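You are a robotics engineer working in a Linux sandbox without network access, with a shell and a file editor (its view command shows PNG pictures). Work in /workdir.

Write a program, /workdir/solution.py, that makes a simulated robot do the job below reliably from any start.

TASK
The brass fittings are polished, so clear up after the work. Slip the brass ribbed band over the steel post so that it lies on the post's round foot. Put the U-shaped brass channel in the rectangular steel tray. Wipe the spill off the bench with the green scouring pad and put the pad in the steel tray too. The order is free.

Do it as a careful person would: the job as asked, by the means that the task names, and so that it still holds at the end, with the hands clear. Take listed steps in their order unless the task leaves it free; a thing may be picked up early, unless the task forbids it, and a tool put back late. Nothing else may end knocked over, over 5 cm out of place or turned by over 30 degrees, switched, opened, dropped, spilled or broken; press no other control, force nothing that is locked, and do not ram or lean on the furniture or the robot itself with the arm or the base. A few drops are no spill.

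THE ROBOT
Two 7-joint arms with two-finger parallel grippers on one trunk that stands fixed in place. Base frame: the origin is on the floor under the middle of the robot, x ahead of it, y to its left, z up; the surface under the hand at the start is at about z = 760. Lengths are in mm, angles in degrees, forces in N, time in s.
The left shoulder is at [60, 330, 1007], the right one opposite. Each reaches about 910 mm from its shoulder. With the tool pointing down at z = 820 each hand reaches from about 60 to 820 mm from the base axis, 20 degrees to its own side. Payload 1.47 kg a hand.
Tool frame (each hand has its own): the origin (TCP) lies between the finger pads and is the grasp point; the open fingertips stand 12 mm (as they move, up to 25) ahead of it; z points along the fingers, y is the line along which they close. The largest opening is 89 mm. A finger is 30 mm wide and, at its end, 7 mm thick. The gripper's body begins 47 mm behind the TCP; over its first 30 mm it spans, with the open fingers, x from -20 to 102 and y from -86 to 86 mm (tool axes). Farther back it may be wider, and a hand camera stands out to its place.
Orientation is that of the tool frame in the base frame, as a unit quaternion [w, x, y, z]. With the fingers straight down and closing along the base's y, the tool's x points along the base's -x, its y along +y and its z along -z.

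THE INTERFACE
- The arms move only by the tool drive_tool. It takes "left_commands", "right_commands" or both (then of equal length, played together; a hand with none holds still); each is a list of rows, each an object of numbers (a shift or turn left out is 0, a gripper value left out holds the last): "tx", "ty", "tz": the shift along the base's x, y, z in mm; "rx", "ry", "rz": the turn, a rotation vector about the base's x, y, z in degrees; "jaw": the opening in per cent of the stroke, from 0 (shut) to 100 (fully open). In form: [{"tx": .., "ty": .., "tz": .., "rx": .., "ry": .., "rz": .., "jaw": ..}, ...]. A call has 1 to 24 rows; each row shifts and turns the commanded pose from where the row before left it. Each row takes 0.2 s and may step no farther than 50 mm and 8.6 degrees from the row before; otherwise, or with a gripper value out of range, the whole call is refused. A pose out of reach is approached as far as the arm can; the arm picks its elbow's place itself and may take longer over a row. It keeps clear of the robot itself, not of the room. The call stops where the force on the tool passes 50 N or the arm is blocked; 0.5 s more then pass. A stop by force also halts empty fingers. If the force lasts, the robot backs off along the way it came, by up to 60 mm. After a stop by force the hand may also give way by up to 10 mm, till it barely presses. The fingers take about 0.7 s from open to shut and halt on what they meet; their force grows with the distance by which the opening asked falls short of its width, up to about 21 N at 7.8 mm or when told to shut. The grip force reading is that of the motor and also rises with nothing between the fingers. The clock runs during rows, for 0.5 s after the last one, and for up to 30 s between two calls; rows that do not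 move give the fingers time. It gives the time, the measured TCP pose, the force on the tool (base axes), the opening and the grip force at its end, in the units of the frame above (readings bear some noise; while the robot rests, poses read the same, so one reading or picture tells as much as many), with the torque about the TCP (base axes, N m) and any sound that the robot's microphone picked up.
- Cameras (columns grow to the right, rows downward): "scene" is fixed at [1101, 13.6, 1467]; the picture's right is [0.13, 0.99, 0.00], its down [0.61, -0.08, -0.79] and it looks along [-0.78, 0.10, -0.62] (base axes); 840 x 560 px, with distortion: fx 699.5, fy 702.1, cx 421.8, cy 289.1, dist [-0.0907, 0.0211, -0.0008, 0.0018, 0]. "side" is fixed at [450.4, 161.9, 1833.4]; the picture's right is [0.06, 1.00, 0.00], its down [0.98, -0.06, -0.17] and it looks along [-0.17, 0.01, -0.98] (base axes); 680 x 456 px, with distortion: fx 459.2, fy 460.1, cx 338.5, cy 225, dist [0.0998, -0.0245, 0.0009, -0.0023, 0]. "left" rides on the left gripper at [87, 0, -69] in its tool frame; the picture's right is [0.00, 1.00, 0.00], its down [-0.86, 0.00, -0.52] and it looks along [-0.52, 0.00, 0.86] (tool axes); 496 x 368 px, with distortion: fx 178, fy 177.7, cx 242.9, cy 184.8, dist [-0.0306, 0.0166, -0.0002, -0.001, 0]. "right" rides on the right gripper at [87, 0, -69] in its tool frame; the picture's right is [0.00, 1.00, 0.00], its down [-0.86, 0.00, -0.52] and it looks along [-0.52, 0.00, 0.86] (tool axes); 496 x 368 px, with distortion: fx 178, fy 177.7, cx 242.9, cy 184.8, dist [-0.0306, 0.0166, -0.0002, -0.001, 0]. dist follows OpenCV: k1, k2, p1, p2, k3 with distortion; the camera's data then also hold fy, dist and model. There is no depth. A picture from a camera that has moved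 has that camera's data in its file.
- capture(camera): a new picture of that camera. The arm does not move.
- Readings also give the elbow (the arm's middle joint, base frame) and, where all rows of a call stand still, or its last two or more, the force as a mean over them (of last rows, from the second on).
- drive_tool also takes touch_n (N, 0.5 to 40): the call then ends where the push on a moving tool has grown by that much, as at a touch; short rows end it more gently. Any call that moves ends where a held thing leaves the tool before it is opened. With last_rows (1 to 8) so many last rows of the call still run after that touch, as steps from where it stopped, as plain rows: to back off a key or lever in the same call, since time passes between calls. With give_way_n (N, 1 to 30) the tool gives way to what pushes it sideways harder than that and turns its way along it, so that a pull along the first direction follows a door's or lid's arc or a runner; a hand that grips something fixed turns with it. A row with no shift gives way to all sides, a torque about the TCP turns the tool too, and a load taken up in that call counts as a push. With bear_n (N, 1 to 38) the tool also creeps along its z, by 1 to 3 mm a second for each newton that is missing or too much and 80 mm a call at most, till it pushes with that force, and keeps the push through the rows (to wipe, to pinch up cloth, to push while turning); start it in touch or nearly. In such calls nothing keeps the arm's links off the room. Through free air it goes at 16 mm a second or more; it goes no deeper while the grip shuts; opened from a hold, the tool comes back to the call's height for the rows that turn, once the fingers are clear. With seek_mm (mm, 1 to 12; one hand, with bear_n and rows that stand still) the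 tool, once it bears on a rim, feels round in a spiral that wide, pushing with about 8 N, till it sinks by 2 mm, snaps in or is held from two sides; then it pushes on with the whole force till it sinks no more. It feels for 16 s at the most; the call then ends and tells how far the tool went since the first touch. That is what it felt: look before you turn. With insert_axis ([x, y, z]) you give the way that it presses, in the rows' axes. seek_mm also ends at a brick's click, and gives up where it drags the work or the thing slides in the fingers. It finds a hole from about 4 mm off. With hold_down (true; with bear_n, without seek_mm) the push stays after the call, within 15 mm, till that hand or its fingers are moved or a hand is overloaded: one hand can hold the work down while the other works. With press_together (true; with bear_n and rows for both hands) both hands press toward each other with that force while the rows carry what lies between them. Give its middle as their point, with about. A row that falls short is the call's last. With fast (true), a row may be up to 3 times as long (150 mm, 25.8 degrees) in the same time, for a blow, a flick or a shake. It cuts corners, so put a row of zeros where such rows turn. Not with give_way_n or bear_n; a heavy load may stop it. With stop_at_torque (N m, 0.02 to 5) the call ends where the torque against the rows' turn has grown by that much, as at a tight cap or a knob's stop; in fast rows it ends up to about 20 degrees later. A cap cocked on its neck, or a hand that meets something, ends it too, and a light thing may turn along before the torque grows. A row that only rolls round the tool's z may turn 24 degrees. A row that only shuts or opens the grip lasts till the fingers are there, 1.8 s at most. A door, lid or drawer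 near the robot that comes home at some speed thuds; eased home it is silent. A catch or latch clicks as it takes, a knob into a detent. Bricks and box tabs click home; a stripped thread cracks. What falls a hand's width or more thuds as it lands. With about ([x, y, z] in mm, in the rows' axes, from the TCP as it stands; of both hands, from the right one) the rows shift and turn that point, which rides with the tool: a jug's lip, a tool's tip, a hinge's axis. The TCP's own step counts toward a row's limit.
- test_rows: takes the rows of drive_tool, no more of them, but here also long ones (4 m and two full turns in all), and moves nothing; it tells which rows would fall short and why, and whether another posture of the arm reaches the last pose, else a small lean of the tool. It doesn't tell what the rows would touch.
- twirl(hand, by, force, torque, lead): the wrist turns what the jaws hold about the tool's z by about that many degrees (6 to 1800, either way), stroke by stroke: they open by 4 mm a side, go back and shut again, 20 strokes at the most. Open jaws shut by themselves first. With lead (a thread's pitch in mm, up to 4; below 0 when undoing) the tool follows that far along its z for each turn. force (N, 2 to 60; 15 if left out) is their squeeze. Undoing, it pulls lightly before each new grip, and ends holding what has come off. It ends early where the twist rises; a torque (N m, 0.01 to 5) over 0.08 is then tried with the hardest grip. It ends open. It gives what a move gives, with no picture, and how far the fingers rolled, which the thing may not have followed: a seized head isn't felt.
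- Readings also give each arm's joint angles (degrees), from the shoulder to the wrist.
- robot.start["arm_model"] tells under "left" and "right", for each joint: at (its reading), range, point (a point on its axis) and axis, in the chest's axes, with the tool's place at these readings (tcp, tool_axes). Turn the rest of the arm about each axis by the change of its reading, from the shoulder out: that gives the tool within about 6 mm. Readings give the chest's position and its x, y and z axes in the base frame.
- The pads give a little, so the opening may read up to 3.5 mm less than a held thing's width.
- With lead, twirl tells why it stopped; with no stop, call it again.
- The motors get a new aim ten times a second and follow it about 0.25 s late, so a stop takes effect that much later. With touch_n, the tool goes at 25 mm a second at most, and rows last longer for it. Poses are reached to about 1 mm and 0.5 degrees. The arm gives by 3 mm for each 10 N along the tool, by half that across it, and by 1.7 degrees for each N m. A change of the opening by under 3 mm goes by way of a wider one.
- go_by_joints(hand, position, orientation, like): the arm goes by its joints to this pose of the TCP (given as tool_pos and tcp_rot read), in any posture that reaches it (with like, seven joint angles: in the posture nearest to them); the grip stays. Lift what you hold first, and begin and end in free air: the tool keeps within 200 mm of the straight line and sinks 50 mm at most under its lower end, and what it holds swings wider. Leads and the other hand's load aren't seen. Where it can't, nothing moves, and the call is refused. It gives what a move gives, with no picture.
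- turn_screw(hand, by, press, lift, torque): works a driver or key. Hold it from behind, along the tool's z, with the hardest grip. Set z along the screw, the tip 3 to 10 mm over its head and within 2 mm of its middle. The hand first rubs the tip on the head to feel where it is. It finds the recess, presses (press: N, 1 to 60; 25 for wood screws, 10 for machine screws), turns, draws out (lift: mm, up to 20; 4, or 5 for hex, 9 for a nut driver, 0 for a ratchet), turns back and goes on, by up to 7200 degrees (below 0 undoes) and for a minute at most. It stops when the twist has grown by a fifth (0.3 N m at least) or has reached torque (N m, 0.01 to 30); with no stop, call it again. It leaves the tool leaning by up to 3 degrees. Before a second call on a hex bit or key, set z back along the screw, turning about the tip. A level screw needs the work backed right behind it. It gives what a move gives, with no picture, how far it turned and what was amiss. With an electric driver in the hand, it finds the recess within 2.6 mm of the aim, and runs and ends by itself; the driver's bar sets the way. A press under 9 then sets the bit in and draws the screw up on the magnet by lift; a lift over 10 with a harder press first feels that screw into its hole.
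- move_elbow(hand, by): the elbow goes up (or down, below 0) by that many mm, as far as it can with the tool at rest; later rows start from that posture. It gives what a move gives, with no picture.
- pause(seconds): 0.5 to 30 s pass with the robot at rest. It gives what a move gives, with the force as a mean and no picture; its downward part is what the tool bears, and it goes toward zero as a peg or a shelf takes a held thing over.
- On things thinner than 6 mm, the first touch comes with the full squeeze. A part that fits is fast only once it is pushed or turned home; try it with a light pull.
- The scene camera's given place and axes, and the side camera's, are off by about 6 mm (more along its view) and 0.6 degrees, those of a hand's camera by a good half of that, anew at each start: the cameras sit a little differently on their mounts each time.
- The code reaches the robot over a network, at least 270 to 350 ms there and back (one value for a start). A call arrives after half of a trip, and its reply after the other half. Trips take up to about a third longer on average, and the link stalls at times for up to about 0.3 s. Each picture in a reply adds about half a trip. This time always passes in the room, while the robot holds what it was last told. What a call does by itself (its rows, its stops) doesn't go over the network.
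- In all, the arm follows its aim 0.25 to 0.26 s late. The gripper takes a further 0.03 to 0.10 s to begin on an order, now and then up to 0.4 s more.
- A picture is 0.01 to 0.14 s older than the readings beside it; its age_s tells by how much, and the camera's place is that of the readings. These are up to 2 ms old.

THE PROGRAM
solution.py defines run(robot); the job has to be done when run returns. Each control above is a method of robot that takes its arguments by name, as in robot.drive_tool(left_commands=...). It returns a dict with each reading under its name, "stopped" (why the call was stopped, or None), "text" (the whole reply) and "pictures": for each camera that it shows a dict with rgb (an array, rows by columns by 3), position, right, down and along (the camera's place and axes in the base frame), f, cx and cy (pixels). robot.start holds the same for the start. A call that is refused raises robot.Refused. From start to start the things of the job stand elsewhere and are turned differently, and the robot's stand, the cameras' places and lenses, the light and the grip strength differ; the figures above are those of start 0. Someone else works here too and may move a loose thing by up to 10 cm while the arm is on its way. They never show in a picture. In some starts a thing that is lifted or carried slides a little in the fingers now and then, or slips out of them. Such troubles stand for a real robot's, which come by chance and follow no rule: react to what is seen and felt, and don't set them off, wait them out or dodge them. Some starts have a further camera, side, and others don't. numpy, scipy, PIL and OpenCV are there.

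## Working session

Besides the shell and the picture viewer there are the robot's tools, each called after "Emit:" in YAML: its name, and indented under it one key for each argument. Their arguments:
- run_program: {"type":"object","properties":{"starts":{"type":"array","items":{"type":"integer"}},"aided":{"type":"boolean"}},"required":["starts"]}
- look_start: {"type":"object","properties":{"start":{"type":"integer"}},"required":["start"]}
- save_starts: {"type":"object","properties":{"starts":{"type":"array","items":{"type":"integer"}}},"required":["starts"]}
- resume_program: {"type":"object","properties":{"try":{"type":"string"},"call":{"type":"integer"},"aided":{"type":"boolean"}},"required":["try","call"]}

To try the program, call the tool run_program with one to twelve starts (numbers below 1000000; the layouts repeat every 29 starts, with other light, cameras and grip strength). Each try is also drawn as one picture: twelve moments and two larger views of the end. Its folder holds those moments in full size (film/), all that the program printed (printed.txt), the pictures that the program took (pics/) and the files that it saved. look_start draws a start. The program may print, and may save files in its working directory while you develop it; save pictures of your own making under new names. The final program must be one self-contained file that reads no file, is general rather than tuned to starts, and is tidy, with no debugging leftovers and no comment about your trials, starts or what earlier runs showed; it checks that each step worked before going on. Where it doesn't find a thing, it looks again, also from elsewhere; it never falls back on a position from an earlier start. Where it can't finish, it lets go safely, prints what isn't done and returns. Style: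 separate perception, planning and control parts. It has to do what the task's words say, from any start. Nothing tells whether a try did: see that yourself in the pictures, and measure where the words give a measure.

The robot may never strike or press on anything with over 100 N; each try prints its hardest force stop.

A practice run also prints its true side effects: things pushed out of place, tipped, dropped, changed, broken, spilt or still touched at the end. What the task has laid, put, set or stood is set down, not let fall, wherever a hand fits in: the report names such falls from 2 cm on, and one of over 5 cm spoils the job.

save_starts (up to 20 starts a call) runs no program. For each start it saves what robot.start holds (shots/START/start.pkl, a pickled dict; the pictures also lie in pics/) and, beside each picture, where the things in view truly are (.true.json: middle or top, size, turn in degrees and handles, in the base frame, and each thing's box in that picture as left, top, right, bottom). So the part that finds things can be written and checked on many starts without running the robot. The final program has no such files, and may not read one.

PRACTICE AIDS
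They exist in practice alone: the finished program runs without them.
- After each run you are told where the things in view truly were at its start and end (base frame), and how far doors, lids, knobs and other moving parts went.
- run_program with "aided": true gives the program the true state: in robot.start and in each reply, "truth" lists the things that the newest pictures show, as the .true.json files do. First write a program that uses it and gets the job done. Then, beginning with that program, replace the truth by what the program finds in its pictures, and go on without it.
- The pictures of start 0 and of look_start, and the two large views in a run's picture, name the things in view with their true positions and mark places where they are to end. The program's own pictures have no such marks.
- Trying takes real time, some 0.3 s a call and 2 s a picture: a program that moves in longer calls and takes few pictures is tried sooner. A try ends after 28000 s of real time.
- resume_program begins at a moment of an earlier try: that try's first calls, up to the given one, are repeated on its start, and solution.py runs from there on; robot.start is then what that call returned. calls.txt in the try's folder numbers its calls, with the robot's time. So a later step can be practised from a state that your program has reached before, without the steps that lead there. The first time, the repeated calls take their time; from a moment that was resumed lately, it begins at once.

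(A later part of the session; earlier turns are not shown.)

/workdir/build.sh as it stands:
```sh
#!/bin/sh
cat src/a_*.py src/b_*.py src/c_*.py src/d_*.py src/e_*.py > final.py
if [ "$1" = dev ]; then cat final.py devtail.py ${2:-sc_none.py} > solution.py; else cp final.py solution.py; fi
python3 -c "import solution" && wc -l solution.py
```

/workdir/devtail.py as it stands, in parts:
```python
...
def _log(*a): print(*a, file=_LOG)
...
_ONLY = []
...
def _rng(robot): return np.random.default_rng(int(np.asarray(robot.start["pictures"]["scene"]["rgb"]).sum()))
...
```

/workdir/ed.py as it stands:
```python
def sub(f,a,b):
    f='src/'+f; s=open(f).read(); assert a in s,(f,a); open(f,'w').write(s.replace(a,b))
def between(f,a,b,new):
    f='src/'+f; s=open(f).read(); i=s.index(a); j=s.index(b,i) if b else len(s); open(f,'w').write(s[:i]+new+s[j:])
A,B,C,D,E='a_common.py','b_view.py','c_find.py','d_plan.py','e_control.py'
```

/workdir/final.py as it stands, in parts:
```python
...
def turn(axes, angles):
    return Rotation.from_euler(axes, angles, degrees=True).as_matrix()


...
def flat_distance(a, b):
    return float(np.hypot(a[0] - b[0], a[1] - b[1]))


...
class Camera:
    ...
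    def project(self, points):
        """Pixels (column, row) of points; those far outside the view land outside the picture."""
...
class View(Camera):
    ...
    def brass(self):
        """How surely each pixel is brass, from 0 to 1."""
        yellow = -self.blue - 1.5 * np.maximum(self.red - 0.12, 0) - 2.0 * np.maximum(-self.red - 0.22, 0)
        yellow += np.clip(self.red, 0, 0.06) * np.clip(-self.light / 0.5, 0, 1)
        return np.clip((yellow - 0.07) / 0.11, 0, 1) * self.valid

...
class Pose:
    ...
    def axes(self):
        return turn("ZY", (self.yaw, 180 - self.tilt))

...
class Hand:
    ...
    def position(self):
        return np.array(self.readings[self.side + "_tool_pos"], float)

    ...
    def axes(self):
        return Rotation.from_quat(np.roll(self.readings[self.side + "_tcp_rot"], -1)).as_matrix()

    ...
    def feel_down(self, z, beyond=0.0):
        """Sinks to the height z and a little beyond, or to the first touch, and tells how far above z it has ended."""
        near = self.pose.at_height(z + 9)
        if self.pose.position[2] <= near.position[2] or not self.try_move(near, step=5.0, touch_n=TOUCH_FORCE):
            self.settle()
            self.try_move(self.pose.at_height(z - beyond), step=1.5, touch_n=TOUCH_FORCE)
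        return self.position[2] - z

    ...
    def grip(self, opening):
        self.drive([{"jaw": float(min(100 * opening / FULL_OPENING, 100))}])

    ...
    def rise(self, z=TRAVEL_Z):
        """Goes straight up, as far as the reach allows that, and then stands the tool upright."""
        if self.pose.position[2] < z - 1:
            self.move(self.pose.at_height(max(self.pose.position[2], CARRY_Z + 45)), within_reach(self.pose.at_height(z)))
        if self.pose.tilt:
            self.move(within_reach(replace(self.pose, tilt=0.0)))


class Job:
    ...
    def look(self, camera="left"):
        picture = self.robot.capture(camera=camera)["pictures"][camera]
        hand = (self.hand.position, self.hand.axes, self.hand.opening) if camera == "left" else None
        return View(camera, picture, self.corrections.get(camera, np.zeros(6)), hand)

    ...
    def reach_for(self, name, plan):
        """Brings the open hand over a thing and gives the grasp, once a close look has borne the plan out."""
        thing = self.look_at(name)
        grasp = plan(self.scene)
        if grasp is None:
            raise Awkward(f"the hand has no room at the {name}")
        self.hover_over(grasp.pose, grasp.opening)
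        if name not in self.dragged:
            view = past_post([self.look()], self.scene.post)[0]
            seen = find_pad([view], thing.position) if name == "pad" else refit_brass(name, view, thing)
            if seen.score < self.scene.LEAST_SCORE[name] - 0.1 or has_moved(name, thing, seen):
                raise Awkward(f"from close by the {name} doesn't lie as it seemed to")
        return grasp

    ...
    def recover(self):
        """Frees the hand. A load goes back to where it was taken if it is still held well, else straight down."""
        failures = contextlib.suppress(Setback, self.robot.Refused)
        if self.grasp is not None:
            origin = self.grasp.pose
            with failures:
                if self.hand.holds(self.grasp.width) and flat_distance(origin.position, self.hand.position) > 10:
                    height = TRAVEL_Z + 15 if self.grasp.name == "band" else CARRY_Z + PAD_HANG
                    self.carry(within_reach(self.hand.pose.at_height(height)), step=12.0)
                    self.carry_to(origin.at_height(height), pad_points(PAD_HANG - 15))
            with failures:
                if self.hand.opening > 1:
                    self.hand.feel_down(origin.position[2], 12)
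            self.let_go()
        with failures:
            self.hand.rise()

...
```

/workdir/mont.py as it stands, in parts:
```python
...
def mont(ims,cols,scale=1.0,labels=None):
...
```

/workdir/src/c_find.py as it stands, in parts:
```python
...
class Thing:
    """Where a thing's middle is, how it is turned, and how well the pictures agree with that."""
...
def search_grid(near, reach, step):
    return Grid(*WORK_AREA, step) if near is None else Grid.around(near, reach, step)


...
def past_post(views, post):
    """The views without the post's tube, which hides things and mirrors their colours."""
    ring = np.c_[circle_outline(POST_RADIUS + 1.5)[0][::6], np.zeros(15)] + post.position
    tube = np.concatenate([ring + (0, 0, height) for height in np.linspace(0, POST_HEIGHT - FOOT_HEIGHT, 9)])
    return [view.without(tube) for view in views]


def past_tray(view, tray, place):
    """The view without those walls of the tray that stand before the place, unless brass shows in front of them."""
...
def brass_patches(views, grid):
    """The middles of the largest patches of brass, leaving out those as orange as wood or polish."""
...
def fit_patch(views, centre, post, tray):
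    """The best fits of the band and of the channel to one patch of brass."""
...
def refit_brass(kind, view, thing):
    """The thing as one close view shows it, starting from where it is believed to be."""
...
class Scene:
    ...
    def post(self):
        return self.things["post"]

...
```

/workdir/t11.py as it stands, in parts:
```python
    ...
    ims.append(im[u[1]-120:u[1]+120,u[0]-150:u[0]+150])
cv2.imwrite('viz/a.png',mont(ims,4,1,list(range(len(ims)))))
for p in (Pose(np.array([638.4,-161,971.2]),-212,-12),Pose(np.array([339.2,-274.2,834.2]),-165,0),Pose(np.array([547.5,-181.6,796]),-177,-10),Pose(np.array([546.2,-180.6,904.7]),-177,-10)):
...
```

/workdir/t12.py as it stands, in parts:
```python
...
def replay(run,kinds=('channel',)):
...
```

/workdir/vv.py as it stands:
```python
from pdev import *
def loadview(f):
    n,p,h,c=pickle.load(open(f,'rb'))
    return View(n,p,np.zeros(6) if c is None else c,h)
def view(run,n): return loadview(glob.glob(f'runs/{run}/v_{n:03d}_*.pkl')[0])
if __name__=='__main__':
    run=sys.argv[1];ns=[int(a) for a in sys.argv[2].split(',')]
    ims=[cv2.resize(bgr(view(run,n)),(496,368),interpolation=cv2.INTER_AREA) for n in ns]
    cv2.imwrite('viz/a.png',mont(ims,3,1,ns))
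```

```bash
cd /workdir && sed -n '/DROPPED/,$p' runs/014_start14/log.txt | grep -vE "find (post|pad|band)|find_pad|spill|capture|drive (12|9|6)   " | cut -c1-210 | head -50; echo;  sed -n '/DROPPED/,$p' runs/014_start29/log.txt | grep -E "find channel|refit|plan_|SETB|TRUTH" | cut -c1-200
```

```text
DROPPED channel [404.8   1.6 836.2]
SETBACK the channel has slipped from the fingers
32 t=85 drive 9 {'touch_n': 4.0}  [404.4   1.7 791.2] F [ 0.5 -0.1  0.4] op 1.9 24.8 [ 24  18  20 127 -10  36  24] 
33 t=86 drive 2   [403.9   1.3 790.3] F [ 0.6  0.5 -0.2] op 1.9 24.6 [ 24  19  20 127 -11  36  25] 
34 t=88 drive 14 {'touch_n': 4.0}  [403.2   0.4 787.1] F [0.  0.5 0.8] op 1.9 24.3 [ 24  19  19 127 -11  36  26] stopped in row 4 (left hand): the force on the tool changed by as much as was asked; the commande
35 t=90 drive 1  [89.88764044943821] [403.   -0.3 786.8] F [ 0.3  0.1 -0.6] op 79.1 0.0 [ 24  19  19 127 -11  36  26] 
37 t=93 drive 3   [ 403.     2.5 1061.5] F [ 0.1 -0.6 -1. ] op 79.6 0.0 [ 22  -1  22 102   0  79  18] 
38 t=94 drive 1  [100.0] [ 403.     2.3 1062.2] F [0.1 0.6 0.2] op 88.3 0.1 [ 22  -1  22 102   0  79  18] 
39 t=98 go_by 0   [ 479.8  520.1 1059.7] F [ 0.   0.8 -0.1] op 88.3 0.1 [-14  -4 -10 106  -1  78 136] 
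      TRUTH brass channel [418.0, 26.0, 780.0] -26.0
      TRUTH steel tray [468.0, -157.0, 780.0] 170.0
   find tray [ 469.2 -158.3  764. ] yaw 170 up 1.00 s=0.57 ERR [  1.2  -1.3 -16. ] 0 [5.1s]
   find channel [417.3  25.1 780. ] yaw -27 up 1.00 s=0.98 ERR [-0.7 -0.9  0. ] -1 [1.1s]
52 t=132 drive 20   [437.3  48.7 991.9] F [-0.2 -0.8  0.7] op 88.3 0.1 [ 18  -1  19 114   0  67  86] 
   find channel [418.   24.8 780. ] yaw -26 up 1.00 s=0.98 ERR [ 0.  -1.2  0. ] -0 [0.3s]
   plan_channel_grasp [0.1s] Grasp(name='channel', pose=Pose(([418. ,  24.8, 781.5]), yaw=-206.0919269152182, tilt=0), opening=80.0, width=60.0)
55 t=135 drive 1  [89.88764044943821] [437.1  48.8 990.7] F [0.4 0.2 0.3] op 79.3 0.0 [ 18  -1  19 114   0  67  86] 
56 t=138 drive 13   [420.2  25.6 990.7] F [ 0.4 -1.   0.1] op 79.3 0.1 [ 20  -1  20 114   0  67  14] 
57 t=140 drive 4   [417.7  24.  859.6] F [-0.6  0.6  0.2] op 79.3 0.0 [ 21   9  20 126  -4  46  18] 
58 t=141 drive 3   [418.2  24.7 844.7] F [-0.3 -0.8  0.5] op 79.3 0.0 [ 21  11  20 127  -5  44  18] 
59 t=142 drive 2   [417.5  25.3 843.1] F [-1.3 -0.3 -0.4] op 79.3 0.0 [ 21  11  20 126  -5  44  18] 
   refit channel [417.6  25.1 780. ] yaw -26 up 1.00 s=0.99 ERR [-0.4 -0.9  0. ] -0
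61 t=146 drive 11 {'touch_n': 4.0}  [419.1  25.6 788.9] F [-0.4 -1.2  0.1] op 79.3 0.1 [ 22  18  18 128  -9  36  21] 
62 t=147 drive 2   [417.7  25.3 789.9] F [0.  0.  0.3] op 79.3 0.1 [ 22  17  18 128  -9  35  20] 
63 t=149 drive 6 {'touch_n': 4.0}  [417.8  24.9 781.9] F [ 0.4 -0.6 -0.9] op 79.3 0.1 [ 22  18  18 128 -10  34  21] 
64 t=151 drive 1  [0.0] [417.8  24.9 782. ] F [ 0.6 -0.3 -0.5] op 59.7 27.5 [ 22  18  18 128 -10  34  21] 
65 t=153 drive 5   [418.3  24.1 837.3] F [ 0.2  0.2 -1.3] op 59.7 28.1 [ 21  12  20 127  -5  42  18] 
66 t=154 drive 4   [418.7  23.8 837.4] F [-1.7  0.  -1.5] op 59.7 28.0 [ 21  12  20 127  -5  42  18] 
   plan_tray_place [1.2s] Pose(([ 410.1, -148.3,  785.5]), yaw=-189.52806491512848, tilt=(0.0))
   plan_route [0.0s] [Pose(([ 410.1, -148.3,  836.5]), yaw=-189.52806491512848, tilt=(0.0))]
67 t=158 drive 7   [ 409.7 -145.4  836.3] F [ 0.2  0.6 -1.1] op 59.7 28.1 [ 39  32  18  97 -12  52  52] 
      TRUTH brass channel [408.0, -147.0, 834.0] -9.0
   find tray [ 470.2 -159.7  764. ] yaw 170 up 1.00 s=0.62 ERR [  2.2  -2.7 -16. ] -0 [2.7s]
70 t=164 drive 9 {'touch_n': 4.0}  [ 409.6 -146.7  794.7] F [ 0.5 -0.3 -0.7] op 59.7 27.8 [ 40  36  17  98 -13  48  53] 
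71 t=165 drive 2   [ 410.2 -149.5  794. ] F [ 0.1  0.  -2.1] op 59.7 27.6 [ 40  37  17  96 -13  49  53] 
72 t=168 drive 14 {'touch_n': 4.0}  [ 410.4 -149.9  786.2] F [-0.5  0.4  0.6] op 59.7 27.4 [ 40  38  16  97 -14  48  53] stopped in row 8 (left hand): the force on the tool changed by as much as was asked; the 
73 t=169 drive 1  [89.88764044943821] [ 410.4 -150.   786.2] F [-0.8  0.9  0.4] op 80.5 0.0 [ 40  38  16  97 -14  48  53] 
74 t=171 drive 4   [ 411.1 -149.5  815.6] F [ 0.2 -0.4  0.1] op 80.5 0.0 [ 40  35  17  96 -12  51  52] 
      TRUTH brass channel [411.0, -150.0, 784.0] -9.0
   find channel [ 409.8 -148.2  784. ] yaw 174 up 1.00 s=0.96 ERR [-1.2  1.8  0. ] 3 [1.6s]
77 t=176 drive 3   [ 413.3 -151.8 1060. ] F [ 0.1  0.4 -0.4] op 80.5 0.2 [41 27 19 67 -8 88 49] 
78 t=177 drive 1  [100.0] [ 412.9 -151.9 1060.8] F [ 0.1 -0.7 -0.1] op 88.6 0.1 [41 27 19 67 -9 88 49] 
79 t=181 go_by 0   [ 480.8  518.9 1059.8] F [ 0.9  0.4 -0.2] op 88.6 0.0 [-17  -4  -7 106   0  78 136] 
   find tray [ 469.3 -158.5  764. ] yaw 170 up 1.00 s=0.57 ERR [  1.3  -1.5 -16. ] 0 [5.1s]
   find channel [ 410.1 -150.7  784. ] yaw -10 up 1.00 s=0.92 ERR [-0.9 -0.7  0. ] -1 [3.2s]

SETBACK the channel has slipped from the fingers
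      TRUTH brass channel [344.0, -32.0, 780.0] 15.0
   find channel [343.8 -32.  780. ] yaw 15 up 1.00 s=0.97 ERR [-0.2 -0.   0. ] -0 [7.9s]
   find channel [343.8 -32.3 780. ] yaw 15 up 1.00 s=0.98 ERR [-0.2 -0.3  0. ] 0 [0.2s]
   plan_channel_grasp [0.1s] Grasp(name='channel', pose=Pose(([338.5, -13. , 776.1]), yaw=-254.5153605366418, tilt=0), opening=89.0, width=80.0)
   refit channel [340.5 -22.4 780. ] yaw 16 up 1.00 s=0.91 ERR [-3.5  9.6  0. ] 1
SETBACK from close by the channel doesn't lie as it seemed to
   find channel [343.6 -32.2 780. ] yaw 16 up 1.00 s=0.98 ERR [-0.4 -0.2  0. ] 1 [0.2s]
   plan_drag [0.6s] (Pose(([349.8,  -9.1, 785. ]), yaw=-105.00000000000003, tilt=0.0), Pose(([365.3,  48.9, 785. ]), yaw=-105.00000000000003, tilt=0.0))
      TRUTH brass channel [338.0, 21.0, 790.0] 13.0
   find channel [337.9  21.8 790. ] yaw 14 up 0.00 s=0.97 ERR [-0.1  0.8  0. ] 1 [11.2s]
   find channel [338.1  21.8 790. ] yaw 14 up 0.00 s=0.97 ERR [0.1 0.8 0. ] 1 [3.2s]
   plan_channel_grasp [0.0s] Grasp(name='channel', pose=Pose(([341.1,  10.1, 790. ]), yaw=-255.9441250859623, tilt=0), opening=89.0, width=80.0)
   plan_tray_place [1.2s] Pose(([ 331. , -157.5,  794. ]), yaw=-165.6845893569916, tilt=(0.0))
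   plan_route [0.0s] [Pose(([ 331. , -157.5,  845. ]), yaw=-165.6845893569916, tilt=(0.0))]
      TRUTH brass channel [320.0, -160.0, 843.0] 103.0
      TRUTH brass channel [320.0, -161.0, 794.0] 103.0
   find channel [ 317.9 -160.2  794. ] yaw 104 up 0.00 s=0.84 ERR [-2.1  0.8  0. ] 1 [1.7s]
   find channel [ 320.5 -159.5  794. ] yaw 100 up 0.00 s=0.93 ERR [0.5 1.5 0. ] -3 [8.0s]
```

```bash
cd /workdir && grep -B1 "refit channel" runs/014_start29/log.txt | cut -c1-100; cat > t13.py <<'EOF'
from t12 import *
run='014_start29'
n=int(sys.argv[1])
tray=replay(run)[1][3]
v=view(run,n);c=np.array([343.8,-32.3,780])
th=Thing(c,turn('z',15),1)
w=past_tray(v,tray,c)
for x in (v,w):
    f=refit_brass('channel',x,th);print(f.position,f.yaw,f.score)
cv2.imwrite('viz/a.png',np.hstack([bgr(v),cv2.cvtColor((w.brass()*200+w.valid*55).astype(np.uint8),cv2.COLOR_GRAY2BGR)]))
EOF
python3 t13.py $(grep -B1 "refit channel" runs/014_start29/log.txt | grep capture | sed -n 2p | cut -d' ' -f1)
```

```text
23 capture left
   refit channel [392.8 246.7 780. ] yaw 3 up 1.00 s=0.99 ERR [-0.2 -0.3  0. ] -1
--
56 capture left
   refit channel [340.5 -22.4 780. ] yaw 16 up 1.00 s=0.91 ERR [-3.5  9.6  0. ] 1
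[340.83 -22.57 780.  ] 15.182423963771086 0.9108720222910911
[343.46 -32.07 780.  ] 15.392521862139917 0.984483424150335
```

View /workdir/viz/a.png

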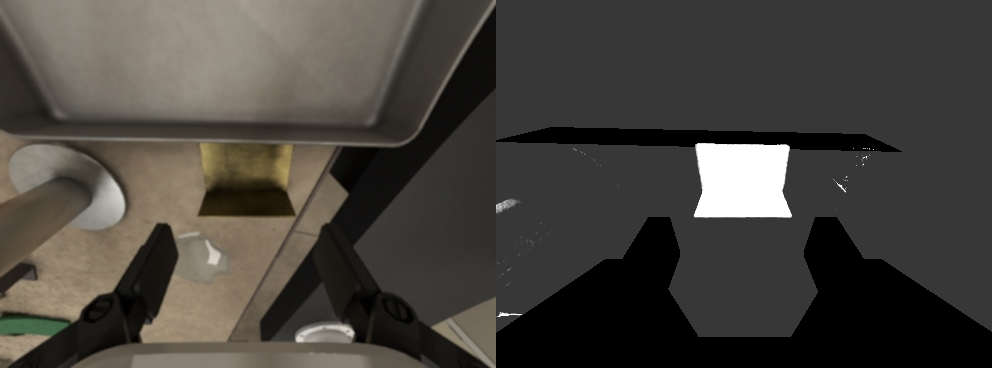

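```bash
cd /workdir && cat > p7.py <<'EOF'
from ed import *
sub(E,"view = past_post([self.look()], self.scene.post)[0]","view = past_tray(past_post([self.look()], self.scene.post)[0], self.scene.tray, thing.position)")
between(E,'''            with failures:
                if self.hand.opening > 1:''','''        with failures:
            self.hand.rise()''','''            with failures:
                self.hand.grip(0)
                if self.hand.opening > 1:
                    self.hand.feel_down(origin.position[2], 12)
            self.hand.grip(self.hand.opening + 15)
            self.grasp = None
''')
EOF
python3 p7.py; cat > sc_b.py <<'EOF'
def _scenario(robot):
    global ATTEMPTS
    ATTEMPTS = 4
    _ONLY[:] = ["band"]
    r = _rng(robot); mode = r.integers(4); u = r.uniform()
    _log("MODE", mode, u)
    d = lambda p, job: flat_distance(p, job.scene.post.position)
    if mode == 0: return ["band", lambda p, job: p[2] > 820 and d(p, job) < 140 + 120 * u]
    if mode == 1: return ["band", lambda p, job: p[2] > 870 + 80 * u and d(p, job) < 150]
    return ["band", lambda p, job: p[2] > 950 and d(p, job) < 15 + 90 * u]
EOF
./build.sh dev sc_b.py
```

```text
1650 solution.py
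```

Emit:
run_program:
  starts: [35,36,37,38,39,40]
  aided: true

```text
start 35: the program ran to its end; ended at 316 s after 130 calls; force stops 0; side effects: scourer was laid on the spill, not wiped over it; picture: runs/015_start35/film.png
truly, at the start (base frame, mm): brass ribbed band middle [551.0, 527.0, 775.0], turned -34.0 degrees; ring post top [550.0, 40.0, 766.0], turned -90.0 degrees; brass channel middle [401.0, 258.0, 780.0], turned 99.0 degrees; steel tray middle [450.0, -174.0, 780.0], turned 19.0 degrees; scouring pad middle [670.0, 369.0, 765.0]; steel tray top [450.0, -174.0, 764.0], turned -71.0 degrees; ring post middle [550.0, 40.0, 843.0], turned -90.0 degrees; rusty plate middle [696.0, 18.0, 761.0], turned -90.0 degrees; stone chip middle [698.0, 265.0, 767.0], turned -33.0 degrees; angle iron middle [699.0, 191.0, 777.0], turned 171.0 degrees; stone chip middle [710.0, 230.0, 768.0], turned -59.0 degrees; stone chip middle [708.0, 344.0, 763.0], turned -125.0 degrees; stone chip middle [718.0, 282.0, 764.0], turned -17.0 degrees; scrap plate middle [696.0, 108.0, 761.0], turned -90.0 degrees; stone chip middle [709.0, 408.0, 765.0], turned -161.0 degrees; stone chip middle [745.0, 259.0, 763.0], turned 16.0 degrees
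truly, at the end (base frame, mm): brass ribbed band middle [549.0, 41.0, 781.0], turned -67.0 degrees; ring post top [550.0, 40.0, 766.0], turned -90.0 degrees; brass channel middle [401.0, 258.0, 780.0], turned 99.0 degrees; steel tray middle [450.0, -174.0, 780.0], turned 19.0 degrees; scouring pad middle [657.0, 378.0, 764.0]; steel tray top [450.0, -174.0, 764.0], turned -71.0 degrees; stone chip middle [705.0, 422.0, 765.0], turned -138.0 degrees; stone chip middle [702.0, 337.0, 763.0], turned -114.0 degrees; stone chip middle [667.0, 617.0, 763.0], turned 69.0 degrees; stone chip middle [702.0, 261.0, 767.0], turned -57.0 degrees; stone chip middle [720.0, 280.0, 764.0], turned -17.0 degrees; sheet offcut middle [653.0, 652.0, 761.0], turned -90.0 degrees; stone chip middle [691.0, 628.0, 764.0], turned -32.0 degrees; stone chip middle [710.0, 230.0, 768.0], turned -59.0 degrees; stone chip middle [771.0, 362.0, 762.0], turned -84.0 degrees; stone chip middle [745.0, 259.0, 763.0], turned 16.0 degrees
Setback: the band has slipped from the fingers
Setback: the hand has no room at the band
The job is done.

start 36: the program ran to its end; ended at 216 s after 97 calls; force stops 0; side effects: none; picture: runs/015_start36/film.png
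truly, at the start (base frame, mm): brass ribbed band middle [537.0, 311.0, 775.0], turned 122.0 degrees; ring post top [550.0, 90.0, 766.0], turned -90.0 degrees; brass channel middle [403.0, 326.0, 780.0], turned -3.0 degrees; steel tray middle [477.0, -188.0, 780.0], turned -9.0 degrees; scouring pad middle [669.0, 419.0, 765.0]; steel tray top [477.0, -188.0, 764.0], turned -99.0 degrees; ring post middle [550.0, 90.0, 843.0], turned -90.0 degrees; stone chip middle [698.0, 316.0, 767.0], turned -33.0 degrees; angle iron middle [699.0, 241.0, 777.0], turned 171.0 degrees; stone chip middle [710.0, 280.0, 768.0], turned -59.0 degrees; stone chip middle [718.0, 332.0, 764.0], turned -17.0 degrees; stone chip middle [709.0, 459.0, 765.0], turned -161.0 degrees; scrap plate middle [696.0, 158.0, 761.0], turned -90.0 degrees; rusty plate middle [696.0, 68.0, 761.0], turned -90.0 degrees; stone chip middle [745.0, 309.0, 763.0], turned 16.0 degrees; stone chip middle [749.0, 277.0, 765.0], turned -80.0 degrees
truly, at the end (base frame, mm): brass ribbed band middle [550.0, 93.0, 781.0], turned 139.0 degrees; ring post top [550.0, 90.0, 766.0], turned -90.0 degrees; brass channel middle [403.0, 326.0, 780.0], turned -3.0 degrees; steel tray middle [477.0, -188.0, 780.0], turned -9.0 degrees; scouring pad middle [669.0, 419.0, 765.0]; steel tray top [477.0, -188.0, 764.0], turned -99.0 degrees; stone chip middle [709.0, 459.0, 765.0], turned -161.0 degrees; stone chip middle [698.0, 316.0, 767.0], turned -33.0 degrees; stone chip middle [718.0, 332.0, 764.0], turned -17.0 degrees; stone chip middle [710.0, 280.0, 768.0], turned -59.0 degrees; stone chip middle [751.0, 358.0, 763.0], turned -40.0 degrees; angle iron middle [699.0, 241.0, 777.0], turned 171.0 degrees; stone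 chip middle [765.0, 415.0, 762.0], turned -72.0 degrees; stone chip middle [745.0, 309.0, 763.0], turned 16.0 degrees; stone chip middle [767.0, 329.0, 763.0], turned -1.0 degrees; stone chip middle [749.0, 277.0, 765.0], turned -80.0 degrees
Setback: the band has slipped from the fingers
The job is done.

start 37: the program ran to its end; ended at 476 s after 174 calls; force stops 0; side effects: ribbed band was dropped, not set down; picture: runs/015_start37/film.png
truly, at the start (base frame, mm): brass ribbed band middle [449.0, 514.0, 775.0], turned 82.0 degrees; ring post top [550.0, 140.0, 766.0], turned -90.0 degrees; brass channel middle [548.0, 260.0, 780.0], turned 23.0 degrees; steel tray middle [467.0, -114.0, 780.0], turned -133.0 degrees; scouring pad middle [670.0, 469.0, 765.0]; steel tray top [467.0, -114.0, 764.0], turned 137.0 degrees; ring post middle [550.0, 140.0, 843.0], turned -90.0 degrees; stone chip middle [698.0, 365.0, 767.0], turned -33.0 degrees; angle iron middle [699.0, 291.0, 777.0], turned 171.0 degrees; stone chip middle [710.0, 330.0, 768.0], turned -59.0 degrees; stone chip middle [718.0, 382.0, 764.0], turned -17.0 degrees; scrap plate middle [696.0, 208.0, 761.0], turned -90.0 degrees; stone chip middle [745.0, 359.0, 763.0], turned 16.0 degrees
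truly, at the end (base frame, mm): brass ribbed band middle [460.0, 125.0, 775.0], turned -65.0 degrees; ring post top [550.0, 140.0, 766.0], turned -90.0 degrees; brass channel middle [548.0, 260.0, 780.0], turned 23.0 degrees; steel tray middle [467.0, -114.0, 780.0], turned -133.0 degrees; scouring pad middle [670.0, 469.0, 765.0]; steel tray top [467.0, -114.0, 764.0], turned 137.0 degrees; stone chip middle [698.0, 365.0, 767.0], turned -33.0 degrees; stone chip middle [718.0, 382.0, 764.0], turned -17.0 degrees; stone chip middle [710.0, 330.0, 768.0], turned -59.0 degrees; stone chip middle [709.0, 508.0, 765.0], turned -161.0 degrees; angle iron middle [699.0, 291.0, 777.0], turned 171.0 degrees; ring post middle [550.0, 140.0, 843.0], turned -90.0 degrees; stone chip middle [745.0, 359.0, 763.0], turned 16.0 degrees; stone chip middle [749.0, 327.0, 765.0], turned -80.0 degrees; stone chip middle [767.0, 379.0, 763.0], turned -1.0 degrees; scrap plate middle [696.0, 208.0, 761.0], turned -90.0 degrees
Setback: the band has slipped from the fingers
Setback: the hand was stopped: it fell short
Setback: the hand was stopped: it fell short
Setback: the hand was stopped: it fell short
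Not done: the band isn't on the post.

start 38: the program ran to its end; ended at 204 s after 99 calls; force stops 0; side effects: none; picture: runs/015_start38/film.png
truly, at the start (base frame, mm): brass ribbed band middle [460.0, 545.0, 775.0], turned -31.0 degrees; ring post top [550.0, 90.0, 766.0], turned -90.0 degrees; brass channel middle [363.0, 402.0, 780.0], turned -146.0 degrees; steel tray middle [459.0, -185.0, 780.0], turned -94.0 degrees; scouring pad middle [670.0, 419.0, 765.0]; steel tray top [459.0, -185.0, 764.0], turned 176.0 degrees; ring post middle [550.0, 90.0, 843.0], turned -90.0 degrees; stone chip middle [709.0, 458.0, 765.0], turned -161.0 degrees; rusty plate middle [696.0, 68.0, 761.0], turned -90.0 degrees; stone chip middle [667.0, 667.0, 763.0], turned 69.0 degrees; sheet offcut middle [653.0, 702.0, 761.0], turned -90.0 degrees; stone chip middle [698.0, 315.0, 767.0], turned -33.0 degrees; stone chip middle [691.0, 678.0, 764.0], turned -32.0 degrees; stone chip middle [718.0, 332.0, 764.0], turned -17.0 degrees; scrap plate middle [696.0, 158.0, 761.0], turned -90.0 degrees; stone chip middle [710.0, 280.0, 768.0], turned -59.0 degrees
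truly, at the end (base frame, mm): brass ribbed band middle [550.0, 92.0, 781.0], turned -44.0 degrees; ring post top [550.0, 90.0, 766.0], turned -90.0 degrees; brass channel middle [363.0, 402.0, 780.0], turned -146.0 degrees; steel tray middle [459.0, -185.0, 780.0], turned -94.0 degrees; scouring pad middle [670.0, 419.0, 765.0]; steel tray top [459.0, -185.0, 764.0], turned 176.0 degrees; stone chip middle [709.0, 458.0, 765.0], turned -161.0 degrees; stone chip middle [698.0, 315.0, 767.0], turned -33.0 degrees; stone chip middle [718.0, 332.0, 764.0], turned -17.0 degrees; stone chip middle [710.0, 280.0, 768.0], turned -59.0 degrees; stone chip middle [751.0, 358.0, 763.0], turned -40.0 degrees; angle iron middle [699.0, 241.0, 777.0], turned 171.0 degrees; stone chip middle [765.0, 415.0, 762.0], turned -72.0 degrees; stone chip middle [745.0, 309.0, 763.0], turned 16.0 degrees; stone chip middle [767.0, 329.0, 763.0], turned -1.0 degrees; stone chip middle [749.0, 277.0, 765.0], turned -80.0 degrees
Setback: the band has slipped from the fingers
The job is done.

start 39: the program ran to its end; ended at 267 s after 106 calls; force stops 0; side effects: ribbed band was dropped, not set down; picture: runs/015_start39/film.png
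truly, at the start (base frame, mm): brass ribbed band middle [459.0, 405.0, 775.0], turned -59.0 degrees; ring post top [600.0, 90.0, 766.0], turned -90.0 degrees; brass channel middle [567.0, 282.0, 780.0], turned 92.0 degrees; steel tray middle [513.0, -164.0, 780.0], turned 120.0 degrees; scouring pad middle [720.0, 419.0, 765.0]; steel tray top [513.0, -164.0, 764.0], turned 30.0 degrees; ring post middle [600.0, 90.0, 843.0], turned -90.0 degrees; stone chip middle [759.0, 458.0, 765.0], turned -161.0 degrees; stone chip middle [748.0, 315.0, 767.0], turned -33.0 degrees; stone chip middle [768.0, 332.0, 764.0], turned -17.0 degrees; stone chip middle [760.0, 280.0, 768.0], turned -59.0 degrees
truly, at the end (base frame, mm): brass ribbed band middle [617.0, 239.0, 780.0], turned 58.0 degrees; ring post top [600.0, 90.0, 766.0], turned -90.0 degrees; brass channel middle [567.0, 282.0, 780.0], turned 92.0 degrees; steel tray middle [513.0, -164.0, 780.0], turned 120.0 degrees; scouring pad middle [720.0, 419.0, 765.0]; steel tray top [513.0, -164.0, 764.0], turned 30.0 degrees; stone chip middle [759.0, 458.0, 765.0], turned -161.0 degrees; stone chip middle [748.0, 315.0, 767.0], turned -33.0 degrees; stone chip middle [768.0, 332.0, 764.0], turned -17.0 degrees; stone chip middle [760.0, 280.0, 768.0], turned -59.0 degrees; angle iron middle [749.0, 241.0, 777.0], turned 171.0 degrees; ring post middle [600.0, 90.0, 843.0], turned -90.0 degrees; stone chip middle [801.0, 358.0, 763.0], turned -40.0 degrees; stone chip middle [795.0, 309.0, 763.0], turned 16.0 degrees; stone chip middle [717.0, 667.0, 763.0], turned 69.0 degrees; stone chip middle [817.0, 329.0, 763.0], turned -1.0 degrees
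Setback: the band has slipped from the fingers
Setback: the band is no longer where it was
Setback: the band is no longer where it was
Setback: the band is no longer where it was
Not done: the band isn't on the post.

start 40: the program ran to its end; ended at 152 s after 60 calls; force stops 0; side effects: ribbed band was dropped, not set down; picture: runs/015_start40/film.png
truly, at the start (base frame, mm): brass ribbed band middle [554.0, 586.0, 775.0], turned -67.0 degrees; ring post top [550.0, 90.0, 766.0], turned -90.0 degrees; brass channel middle [539.0, 213.0, 780.0], turned -65.0 degrees; steel tray middle [425.0, -147.0, 780.0], turned 55.0 degrees; scouring pad middle [670.0, 419.0, 765.0]; steel tray top [425.0, -147.0, 764.0], turned -35.0 degrees; ring post middle [550.0, 90.0, 843.0], turned -90.0 degrees; rusty plate middle [696.0, 68.0, 761.0], turned -90.0 degrees; polish tin middle [700.0, -290.0, 774.0], turned -90.0 degrees; stone chip middle [698.0, 315.0, 767.0], turned -33.0 degrees; scrap plate middle [696.0, 158.0, 761.0], turned -90.0 degrees; angle iron middle [699.0, 241.0, 777.0], turned 171.0 degrees; stone chip middle [710.0, 280.0, 768.0], turned -59.0 degrees; stone chip middle [708.0, 394.0, 763.0], turned -125.0 degrees; cement flake middle [795.0, 20.0, 762.0], turned 29.0 degrees; stone chip middle [718.0, 332.0, 764.0], turned -17.0 degrees
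truly, at the end (base frame, mm): brass ribbed band middle [482.0, 152.0, 775.0], turned 3.0 degrees; ring post top [550.0, 90.0, 766.0], turned -90.0 degrees; brass channel middle [539.0, 213.0, 780.0], turned -65.0 degrees; steel tray middle [425.0, -147.0, 780.0], turned 55.0 degrees; scouring pad middle [670.0, 419.0, 765.0]; steel tray top [425.0, -147.0, 764.0], turned -35.0 degrees; ring post middle [550.0, 90.0, 843.0], turned -90.0 degrees; rusty plate middle [696.0, 68.0, 761.0], turned -90.0 degrees
Setback: the band has slipped from the fingers
Not done: the band isn't on the post.
```

```bash
cd /workdir && for s in 35 36 38 37 39 40; do echo == $s; head -7 runs/015_start$s/log.txt | grep MODE; sed -n '/DROPPED/,$p' runs/015_start$s/log.txt | grep -E "DROPPED|TRUTH|find band|refit|plan_(band|drag)|SETB|bear_n|capture left|short" | cut -c1-230 | awk '/capture left/{c=$1;next}{print c": "$0}' | head -17; done
```

```text
== 35
MODE 3 0.22839417574038945
: DROPPED band [550.1  68.6 967.4]
: SETBACK the band has slipped from the fingers
43:       TRUTH brass ribbed band [729.0, 381.0, 781.0] -18.0
51:    find band [727.4 381.3 780.9] yaw 138 up 0.98 s=0.85 ERR [-1.6  0.3 -0.1] -24 [4.5s]
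56:    find band [728.3 381.  781.3] yaw 139 up 0.98 s=0.92 ERR [-0.7  0.   0.3] -23 [2.5s]
56:    plan_band_grasp [0.1s] None
56: SETBACK the hand has no room at the band
61:    find band [728.3 380.8 781. ] yaw 135 up 0.98 s=0.91 ERR [-0.7 -0.2 -0. ] -27 [2.9s]
61:    plan_drag [0.3s] (Pose(([740.3, 360. , 785. ]), yaw=-150.0, tilt=0.0), Pose(([770.3, 308. , 785. ]), yaw=-150.0, tilt=0.0))
61: 69 t=183 drive 24 {'bear_n': 4.0}  [759.9 329.4 805.5] F [-1.1  2.2  3.8] op 0.2 21.9 [ 2 59 -5 54  4 67 29] 
61: 70 t=187 drive 16 {'bear_n': 4.0}  [772.9 308.8 805.5] F [-0.9  1.4  3.8] op 0.2 22.0 [ 4 65 -4 43  4 72 30] 
75:       TRUTH brass ribbed band [764.0, 357.0, 775.0] -34.0
75:       TRUTH scouring pad [657.0, 378.0, 764.0] None
83:    find band [763.2 357.6 775. ] yaw 0 up 1.00 s=0.86 ERR [-0.8  0.6  0. ] 34 [3.7s]
88:    find band [763.9 356.8 775. ] yaw 0 up 1.00 s=0.94 ERR [-0.1 -0.2  0. ] 34 [0.3s]
88:    plan_band_grasp [0.1s] Grasp(name='band', pose=Pose(([763.1, 358. , 782.3]), yaw=-60.00000000000002, tilt=43.0), opening=89.0, width=81.0)
101:       TRUTH brass ribbed band [550.0, 173.0, 960.0] -66.0
== 36
MODE 1 0.5000707907871456
: DROPPED band [537.3 224.6 923.9]
: SETBACK the band has slipped from the fingers
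41:       TRUTH brass ribbed band [619.0, 152.0, 777.0] 144.0
49:    find band [619.5 151.7 775. ] yaw 0 up 1.00 s=0.92 ERR [ 0.5 -0.3 -2. ] 36 [4.1s]
54:    find band [618.9 151.8 775. ] yaw 0 up 1.00 s=0.89 ERR [-0.1 -0.2 -2. ] 36 [2.9s]
54:    plan_band_grasp [0.1s] Grasp(name='band', pose=Pose(([618.6, 153.3, 782.3]), yaw=-80.00000000000001, tilt=43.0), opening=89.0, width=81.0)
61:    refit band [619.8 150.7 775. ] yaw 1 up 1.00 s=0.91 ERR [ 0.8 -1.3 -2. ] 37
69:       TRUTH brass ribbed band [539.0, 221.0, 959.0] 139.0
72:       TRUTH brass ribbed band [550.0, 91.0, 960.0] 138.0
82:       TRUTH brass ribbed band [550.0, 93.0, 781.0] 139.0
82:    find band [550.3  93.8 781. ] yaw 0 up 1.00 s=0.90 ERR [0.3 0.8 0. ] 41 [0.2s]
94:    find band [550.6  92.9 781. ] yaw 0 up 1.00 s=0.92 ERR [ 0.6 -0.1  0. ] 41 [3.5s]
== 38
MODE 1 0.2958516516402355
: DROPPED band [537.1 223.8 904.9]
: SETBACK the band has slipped from the fingers
41:       TRUTH brass ribbed band [521.0, 196.0, 775.0] -39.0
49:    find band [521.3 196.5 775. ] yaw 0 up 1.00 s=0.92 ERR [0.3 0.5 0. ] 39 [1.1s]
54:    find band [521.  196.1 775. ] yaw 0 up 1.00 s=0.94 ERR [0.  0.1 0. ] 39 [0.3s]
54:    plan_band_grasp [0.1s] Grasp(name='band', pose=Pose(([520.8, 197.5, 782.3]), yaw=-79.99999999999997, tilt=43.0), opening=89.0, width=81.0)
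61:    refit band [521.5 196.9 775. ] yaw 0 up 1.00 s=0.91 ERR [0.5 0.9 0. ] 39
70:       TRUTH brass ribbed band [538.0, 223.0, 964.0] -44.0
74:       TRUTH brass ribbed band [549.0, 92.0, 961.0] -44.0
84:       TRUTH brass ribbed band [550.0, 92.0, 781.0] -44.0
84:    find band [549.6  93.2 781. ] yaw 0 up 1.00 s=0.92 ERR [-0.4  1.2  0. ] 44 [0.2s]
96:    find band [549.7  92.  781. ] yaw 0 up 1.00 s=0.91 ERR [-0.3  0.   0. ] 44 [1.1s]
== 37
MODE 3 0.5635949054215598
: DROPPED band [485.5 137.1 974.8]
: SETBACK the band has slipped from the fingers
41:       TRUTH brass ribbed band [461.0, 125.0, 775.0] -66.0
49:    find band [459.9 123.6 775. ] yaw 0 up 1.00 s=0.90 ERR [-1.1 -1.4  0. ] 66 [11.4s]
54:    find band [459.8 124.1 775. ] yaw 0 up 1.00 s=0.91 ERR [-1.2 -0.9  0. ] 66 [0.3s]
54:    plan_band_grasp [0.1s] Grasp(name='band', pose=Pose(([459.1, 122.8, 782.3]), yaw=-300.0, tilt=43.0), opening=89.0, width=81.0)
61:    refit band [460.3 125.1 775. ] yaw 2 up 1.00 s=0.88 ERR [-0.7  0.1  0. ] 68
61: SETBACK the hand was stopped: it fell short
90:    find band [460.  123.9 775. ] yaw 0 up 1.00 s=0.89 ERR [-1.  -1.1  0. ] 66 [11.3s]
95:    find band [460.1 123.9 775. ] yaw 0 up 1.00 s=0.91 ERR [-0.9 -1.1  0. ] 66 [0.3s]
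95:    plan_band_grasp [0.1s] Grasp(name='band', pose=Pose(([459.3, 122.6, 782.3]), yaw=-300.0, tilt=43.0), opening=89.0, width=81.0)
102:    refit band [459.9 125.  775. ] yaw 4 up 1.00 s=0.89 ERR [-1.1 -0.   0. ] 70
102: SETBACK the hand was stopped: it fell short
130:    find band [460.6 122.4 775. ] yaw 0 up 1.00 s=0.90 ERR [-0.4 -1.6  0. ] 66 [9.3s]
135:    find band [460.2 122.9 775. ] yaw 0 up 1.00 s=0.91 ERR [-0.8 -1.1  0. ] 66 [0.2s]
135:    plan_band_grasp [0.1s] Grasp(name='band', pose=Pose(([459.5, 121.6, 782.3]), yaw=-300.0, tilt=43.0), opening=89.0, width=81.0)
143:    refit band [460.8 124.4 775. ] yaw 5 up 1.00 s=0.89 ERR [-0.2  0.4  0. ] 71
== 39
MODE 2 0.18578727570182385
: DROPPED band [609.  116.8 967.4]
: SETBACK the band has slipped from the fingers
44:       TRUTH brass ribbed band [617.0, 239.0, 780.0] 58.0
52:    find band [ 849.7 -307.1  799.2] yaw 14 up 0.00 s=0.79 ERR [ 232.7 -546.1   19.2] -44 [6.1s]
57:    find band None [0.0s]
57: SETBACK the band is no longer where it was
69:    find band [ 849.7 -306.9  799.2] yaw 13 up 0.00 s=0.79 ERR [ 232.7 -545.9   19.2] -45 [6.0s]
74:    find band None [0.0s]
74: SETBACK the band is no longer where it was
86:    find band [ 855.  -308.1  799.2] yaw 143 up 0.00 s=0.79 ERR [ 238.  -547.1   19.2] 85 [6.3s]
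91:    find band None [0.0s]
91: SETBACK the band is no longer where it was
103:    find band [ 854.8 -307.3  799.2] yaw 145 up 0.00 s=0.79 ERR [ 237.8 -546.3   19.2] 87 [5.6s]
== 40
MODE 3 0.7650490750087642
: DROPPED band [485.1 131.8 973.6]
: SETBACK the band has slipped from the fingers
40:       TRUTH brass ribbed band [482.0, 152.0, 775.0] 3.0
48:    find band None [5.2s]
58:    find band None [4.7s]
```

```bash
cd /workdir && sed -n '/DROPPED/,$p' runs/015_start37/log.txt | sed -n '/refit/,/SETBACK the hand was/p' | head -16 | cut -c1-220; cat > t13.py <<'EOF'
from t12 import *
ims=[]
for run,ns,c in (('015_start39',(44,46,48,50,52),(617,239,780)),('015_start40',(40,42,44,46,48),(482,152,775))):
    for n in ns[1:4]:
        v=view(run,n);p=v.project(np.array(c,float)).astype(int)
        im=np.hstack([cv2.getRectSubPix(x,(130,130),tuple(map(float,p))) for x in (bgr(v),cv2.cvtColor((v.brass()*200+v.valid*55).astype(np.uint8),cv2.COLOR_GRAY2BGR))])
        ims.append(cv2.resize(im,None,fx=2,fy=2))
    kind,caps,post,tray,tr,p,up,s=(replay(run,('band',))[0])
    V=past_post([view(run,n) for n in ns+(ns[-1]+1,)],post)
    for c in brass_patches(V,search_grid(None,190,3.0)):
        print(run,c,{k:(f.position,round(f.score,3),round(f.axes[2,2],2)) for k,f in fit_patch(V,c,post,tray).items()})
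cv2.imwrite('viz/a.png',mont(ims,3,1,list('abcdef')))
EOF
python3 t13.py
```

```text
   refit band [460.3 125.1 775. ] yaw 2 up 1.00 s=0.88 ERR [-0.7  0.1  0. ] 68
62 t=174 drive 11 {'touch_n': 4.0}  [457.8 121.2 791. ] F [0.4 0.  0.5] op 88.7 0.1 [  6  31  43 122 -65  74 -30] 
63 t=175 drive 2   [458.9 123.6 790.9] F [-0.1 -0.3 -0.1] op 88.7 0.0 [  6  30  43 122 -66  73 -30] 
64 t=177 drive 6 {'touch_n': 4.0}  [460.5 123.5 782.8] F [0.5 0.1 0.1] op 88.7 0.0 [  6  32  42 122 -66  73 -29] 
65 t=179 drive 1  [0.0] [459.8 124.1 783.2] F [-0.6  0.2  0.5] op 81.3 27.7 [  6  32  42 122 -66  73 -29] 
66 t=181 drive 5   [459.1 124.2 838. ] F [-0.9 -0.4 -0.7] op 81.3 27.8 [  4  23  45 123 -60  74 -36] 
67 t=183 drive 4   [459.2 124.2 837.9] F [-0.2  1.3 -0.4] op 81.3 27.6 [  4  23  45 123 -60  74 -36] 
   plan_threading [0.1s] Pose(([551.2, 134.9, 787.3]), yaw=-250.0, tilt=47.0)
   plan_route [0.0s] [Pose(([459.1, 122.8, 973.3]), yaw=(-300.0), tilt=(43.0)), Pose(([492.5,  73.9, 973.3]), yaw=-250.0, tilt=47.0), Pose(([595.7,  12.8, 839.6]), yaw=-250.0, tilt=47.0)]
68 t=188 drive 23   [528.5  54.4 929.1] F [ 0.3  1.2 -1.5] op 81.3 27.8 [ 37  70  28  20 -50 134 -34] 
SETBACK the hand was stopped: it fell short
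   refit band [459.9 125.  775. ] yaw 4 up 1.00 s=0.89 ERR [-1.1 -0.   0. ] 70
103 t=297 drive 11 {'touch_n': 4.0}  [459.4 122.6 791.4] F [ 1.2 -0.1  0.5] op 88.9 0.1 [ 12  28  35 122 -62  70 -32] 
104 t=299 drive 6 {'touch_n': 4.0}  [458.7 122.3 782.7] F [ 0.   0.4 -0.2] op 88.9 0.0 [ 13  29  35 122 -63  70 -31] 
105 t=301 drive 1  [0.0] [458.8 122.2 783.1] F [-0.4  0.  -0.1] op 81.1 27.5 [ 13  29  35 122 -63  70 -31] 
106 t=303 drive 5   [459.1 123.2 836.8] F [-1.  -0.4 -1.4] op 81.1 27.5 [ 11  21  37 123 -57  72 -37] 
015_start39 [570. 281. 775.] {'band': (array([565.15, 285.9 , 797.91]), 0.603, np.float64(0.47)), 'channel': (array([566.56, 281.05, 780.  ]), 0.767, np.float64(1.0))}
015_start39 [ 855. -298.  775.] {'band': (array([ 849.67, -307.12,  799.2 ]), 0.792, np.float64(0.0)), 'channel': (array([ 855.65, -287.82,  796.44]), 0.814, np.float64(0.88))}
015_start40 [537. 212. 775.] {'band': (array([537.19, 230.09, 797.33]), 0.634, np.float64(0.57)), 'channel': (array([539.71, 213.18, 780.  ]), 0.856, np.float64(1.0))}
015_start40 [ 780. -292.  775.] {'band': (array([ 780., -292.,  775.]), 0.0, np.float64(1.0)), 'channel': (array([ 780., -292.,  780.]), 0.0, np.float64(1.0))}
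```

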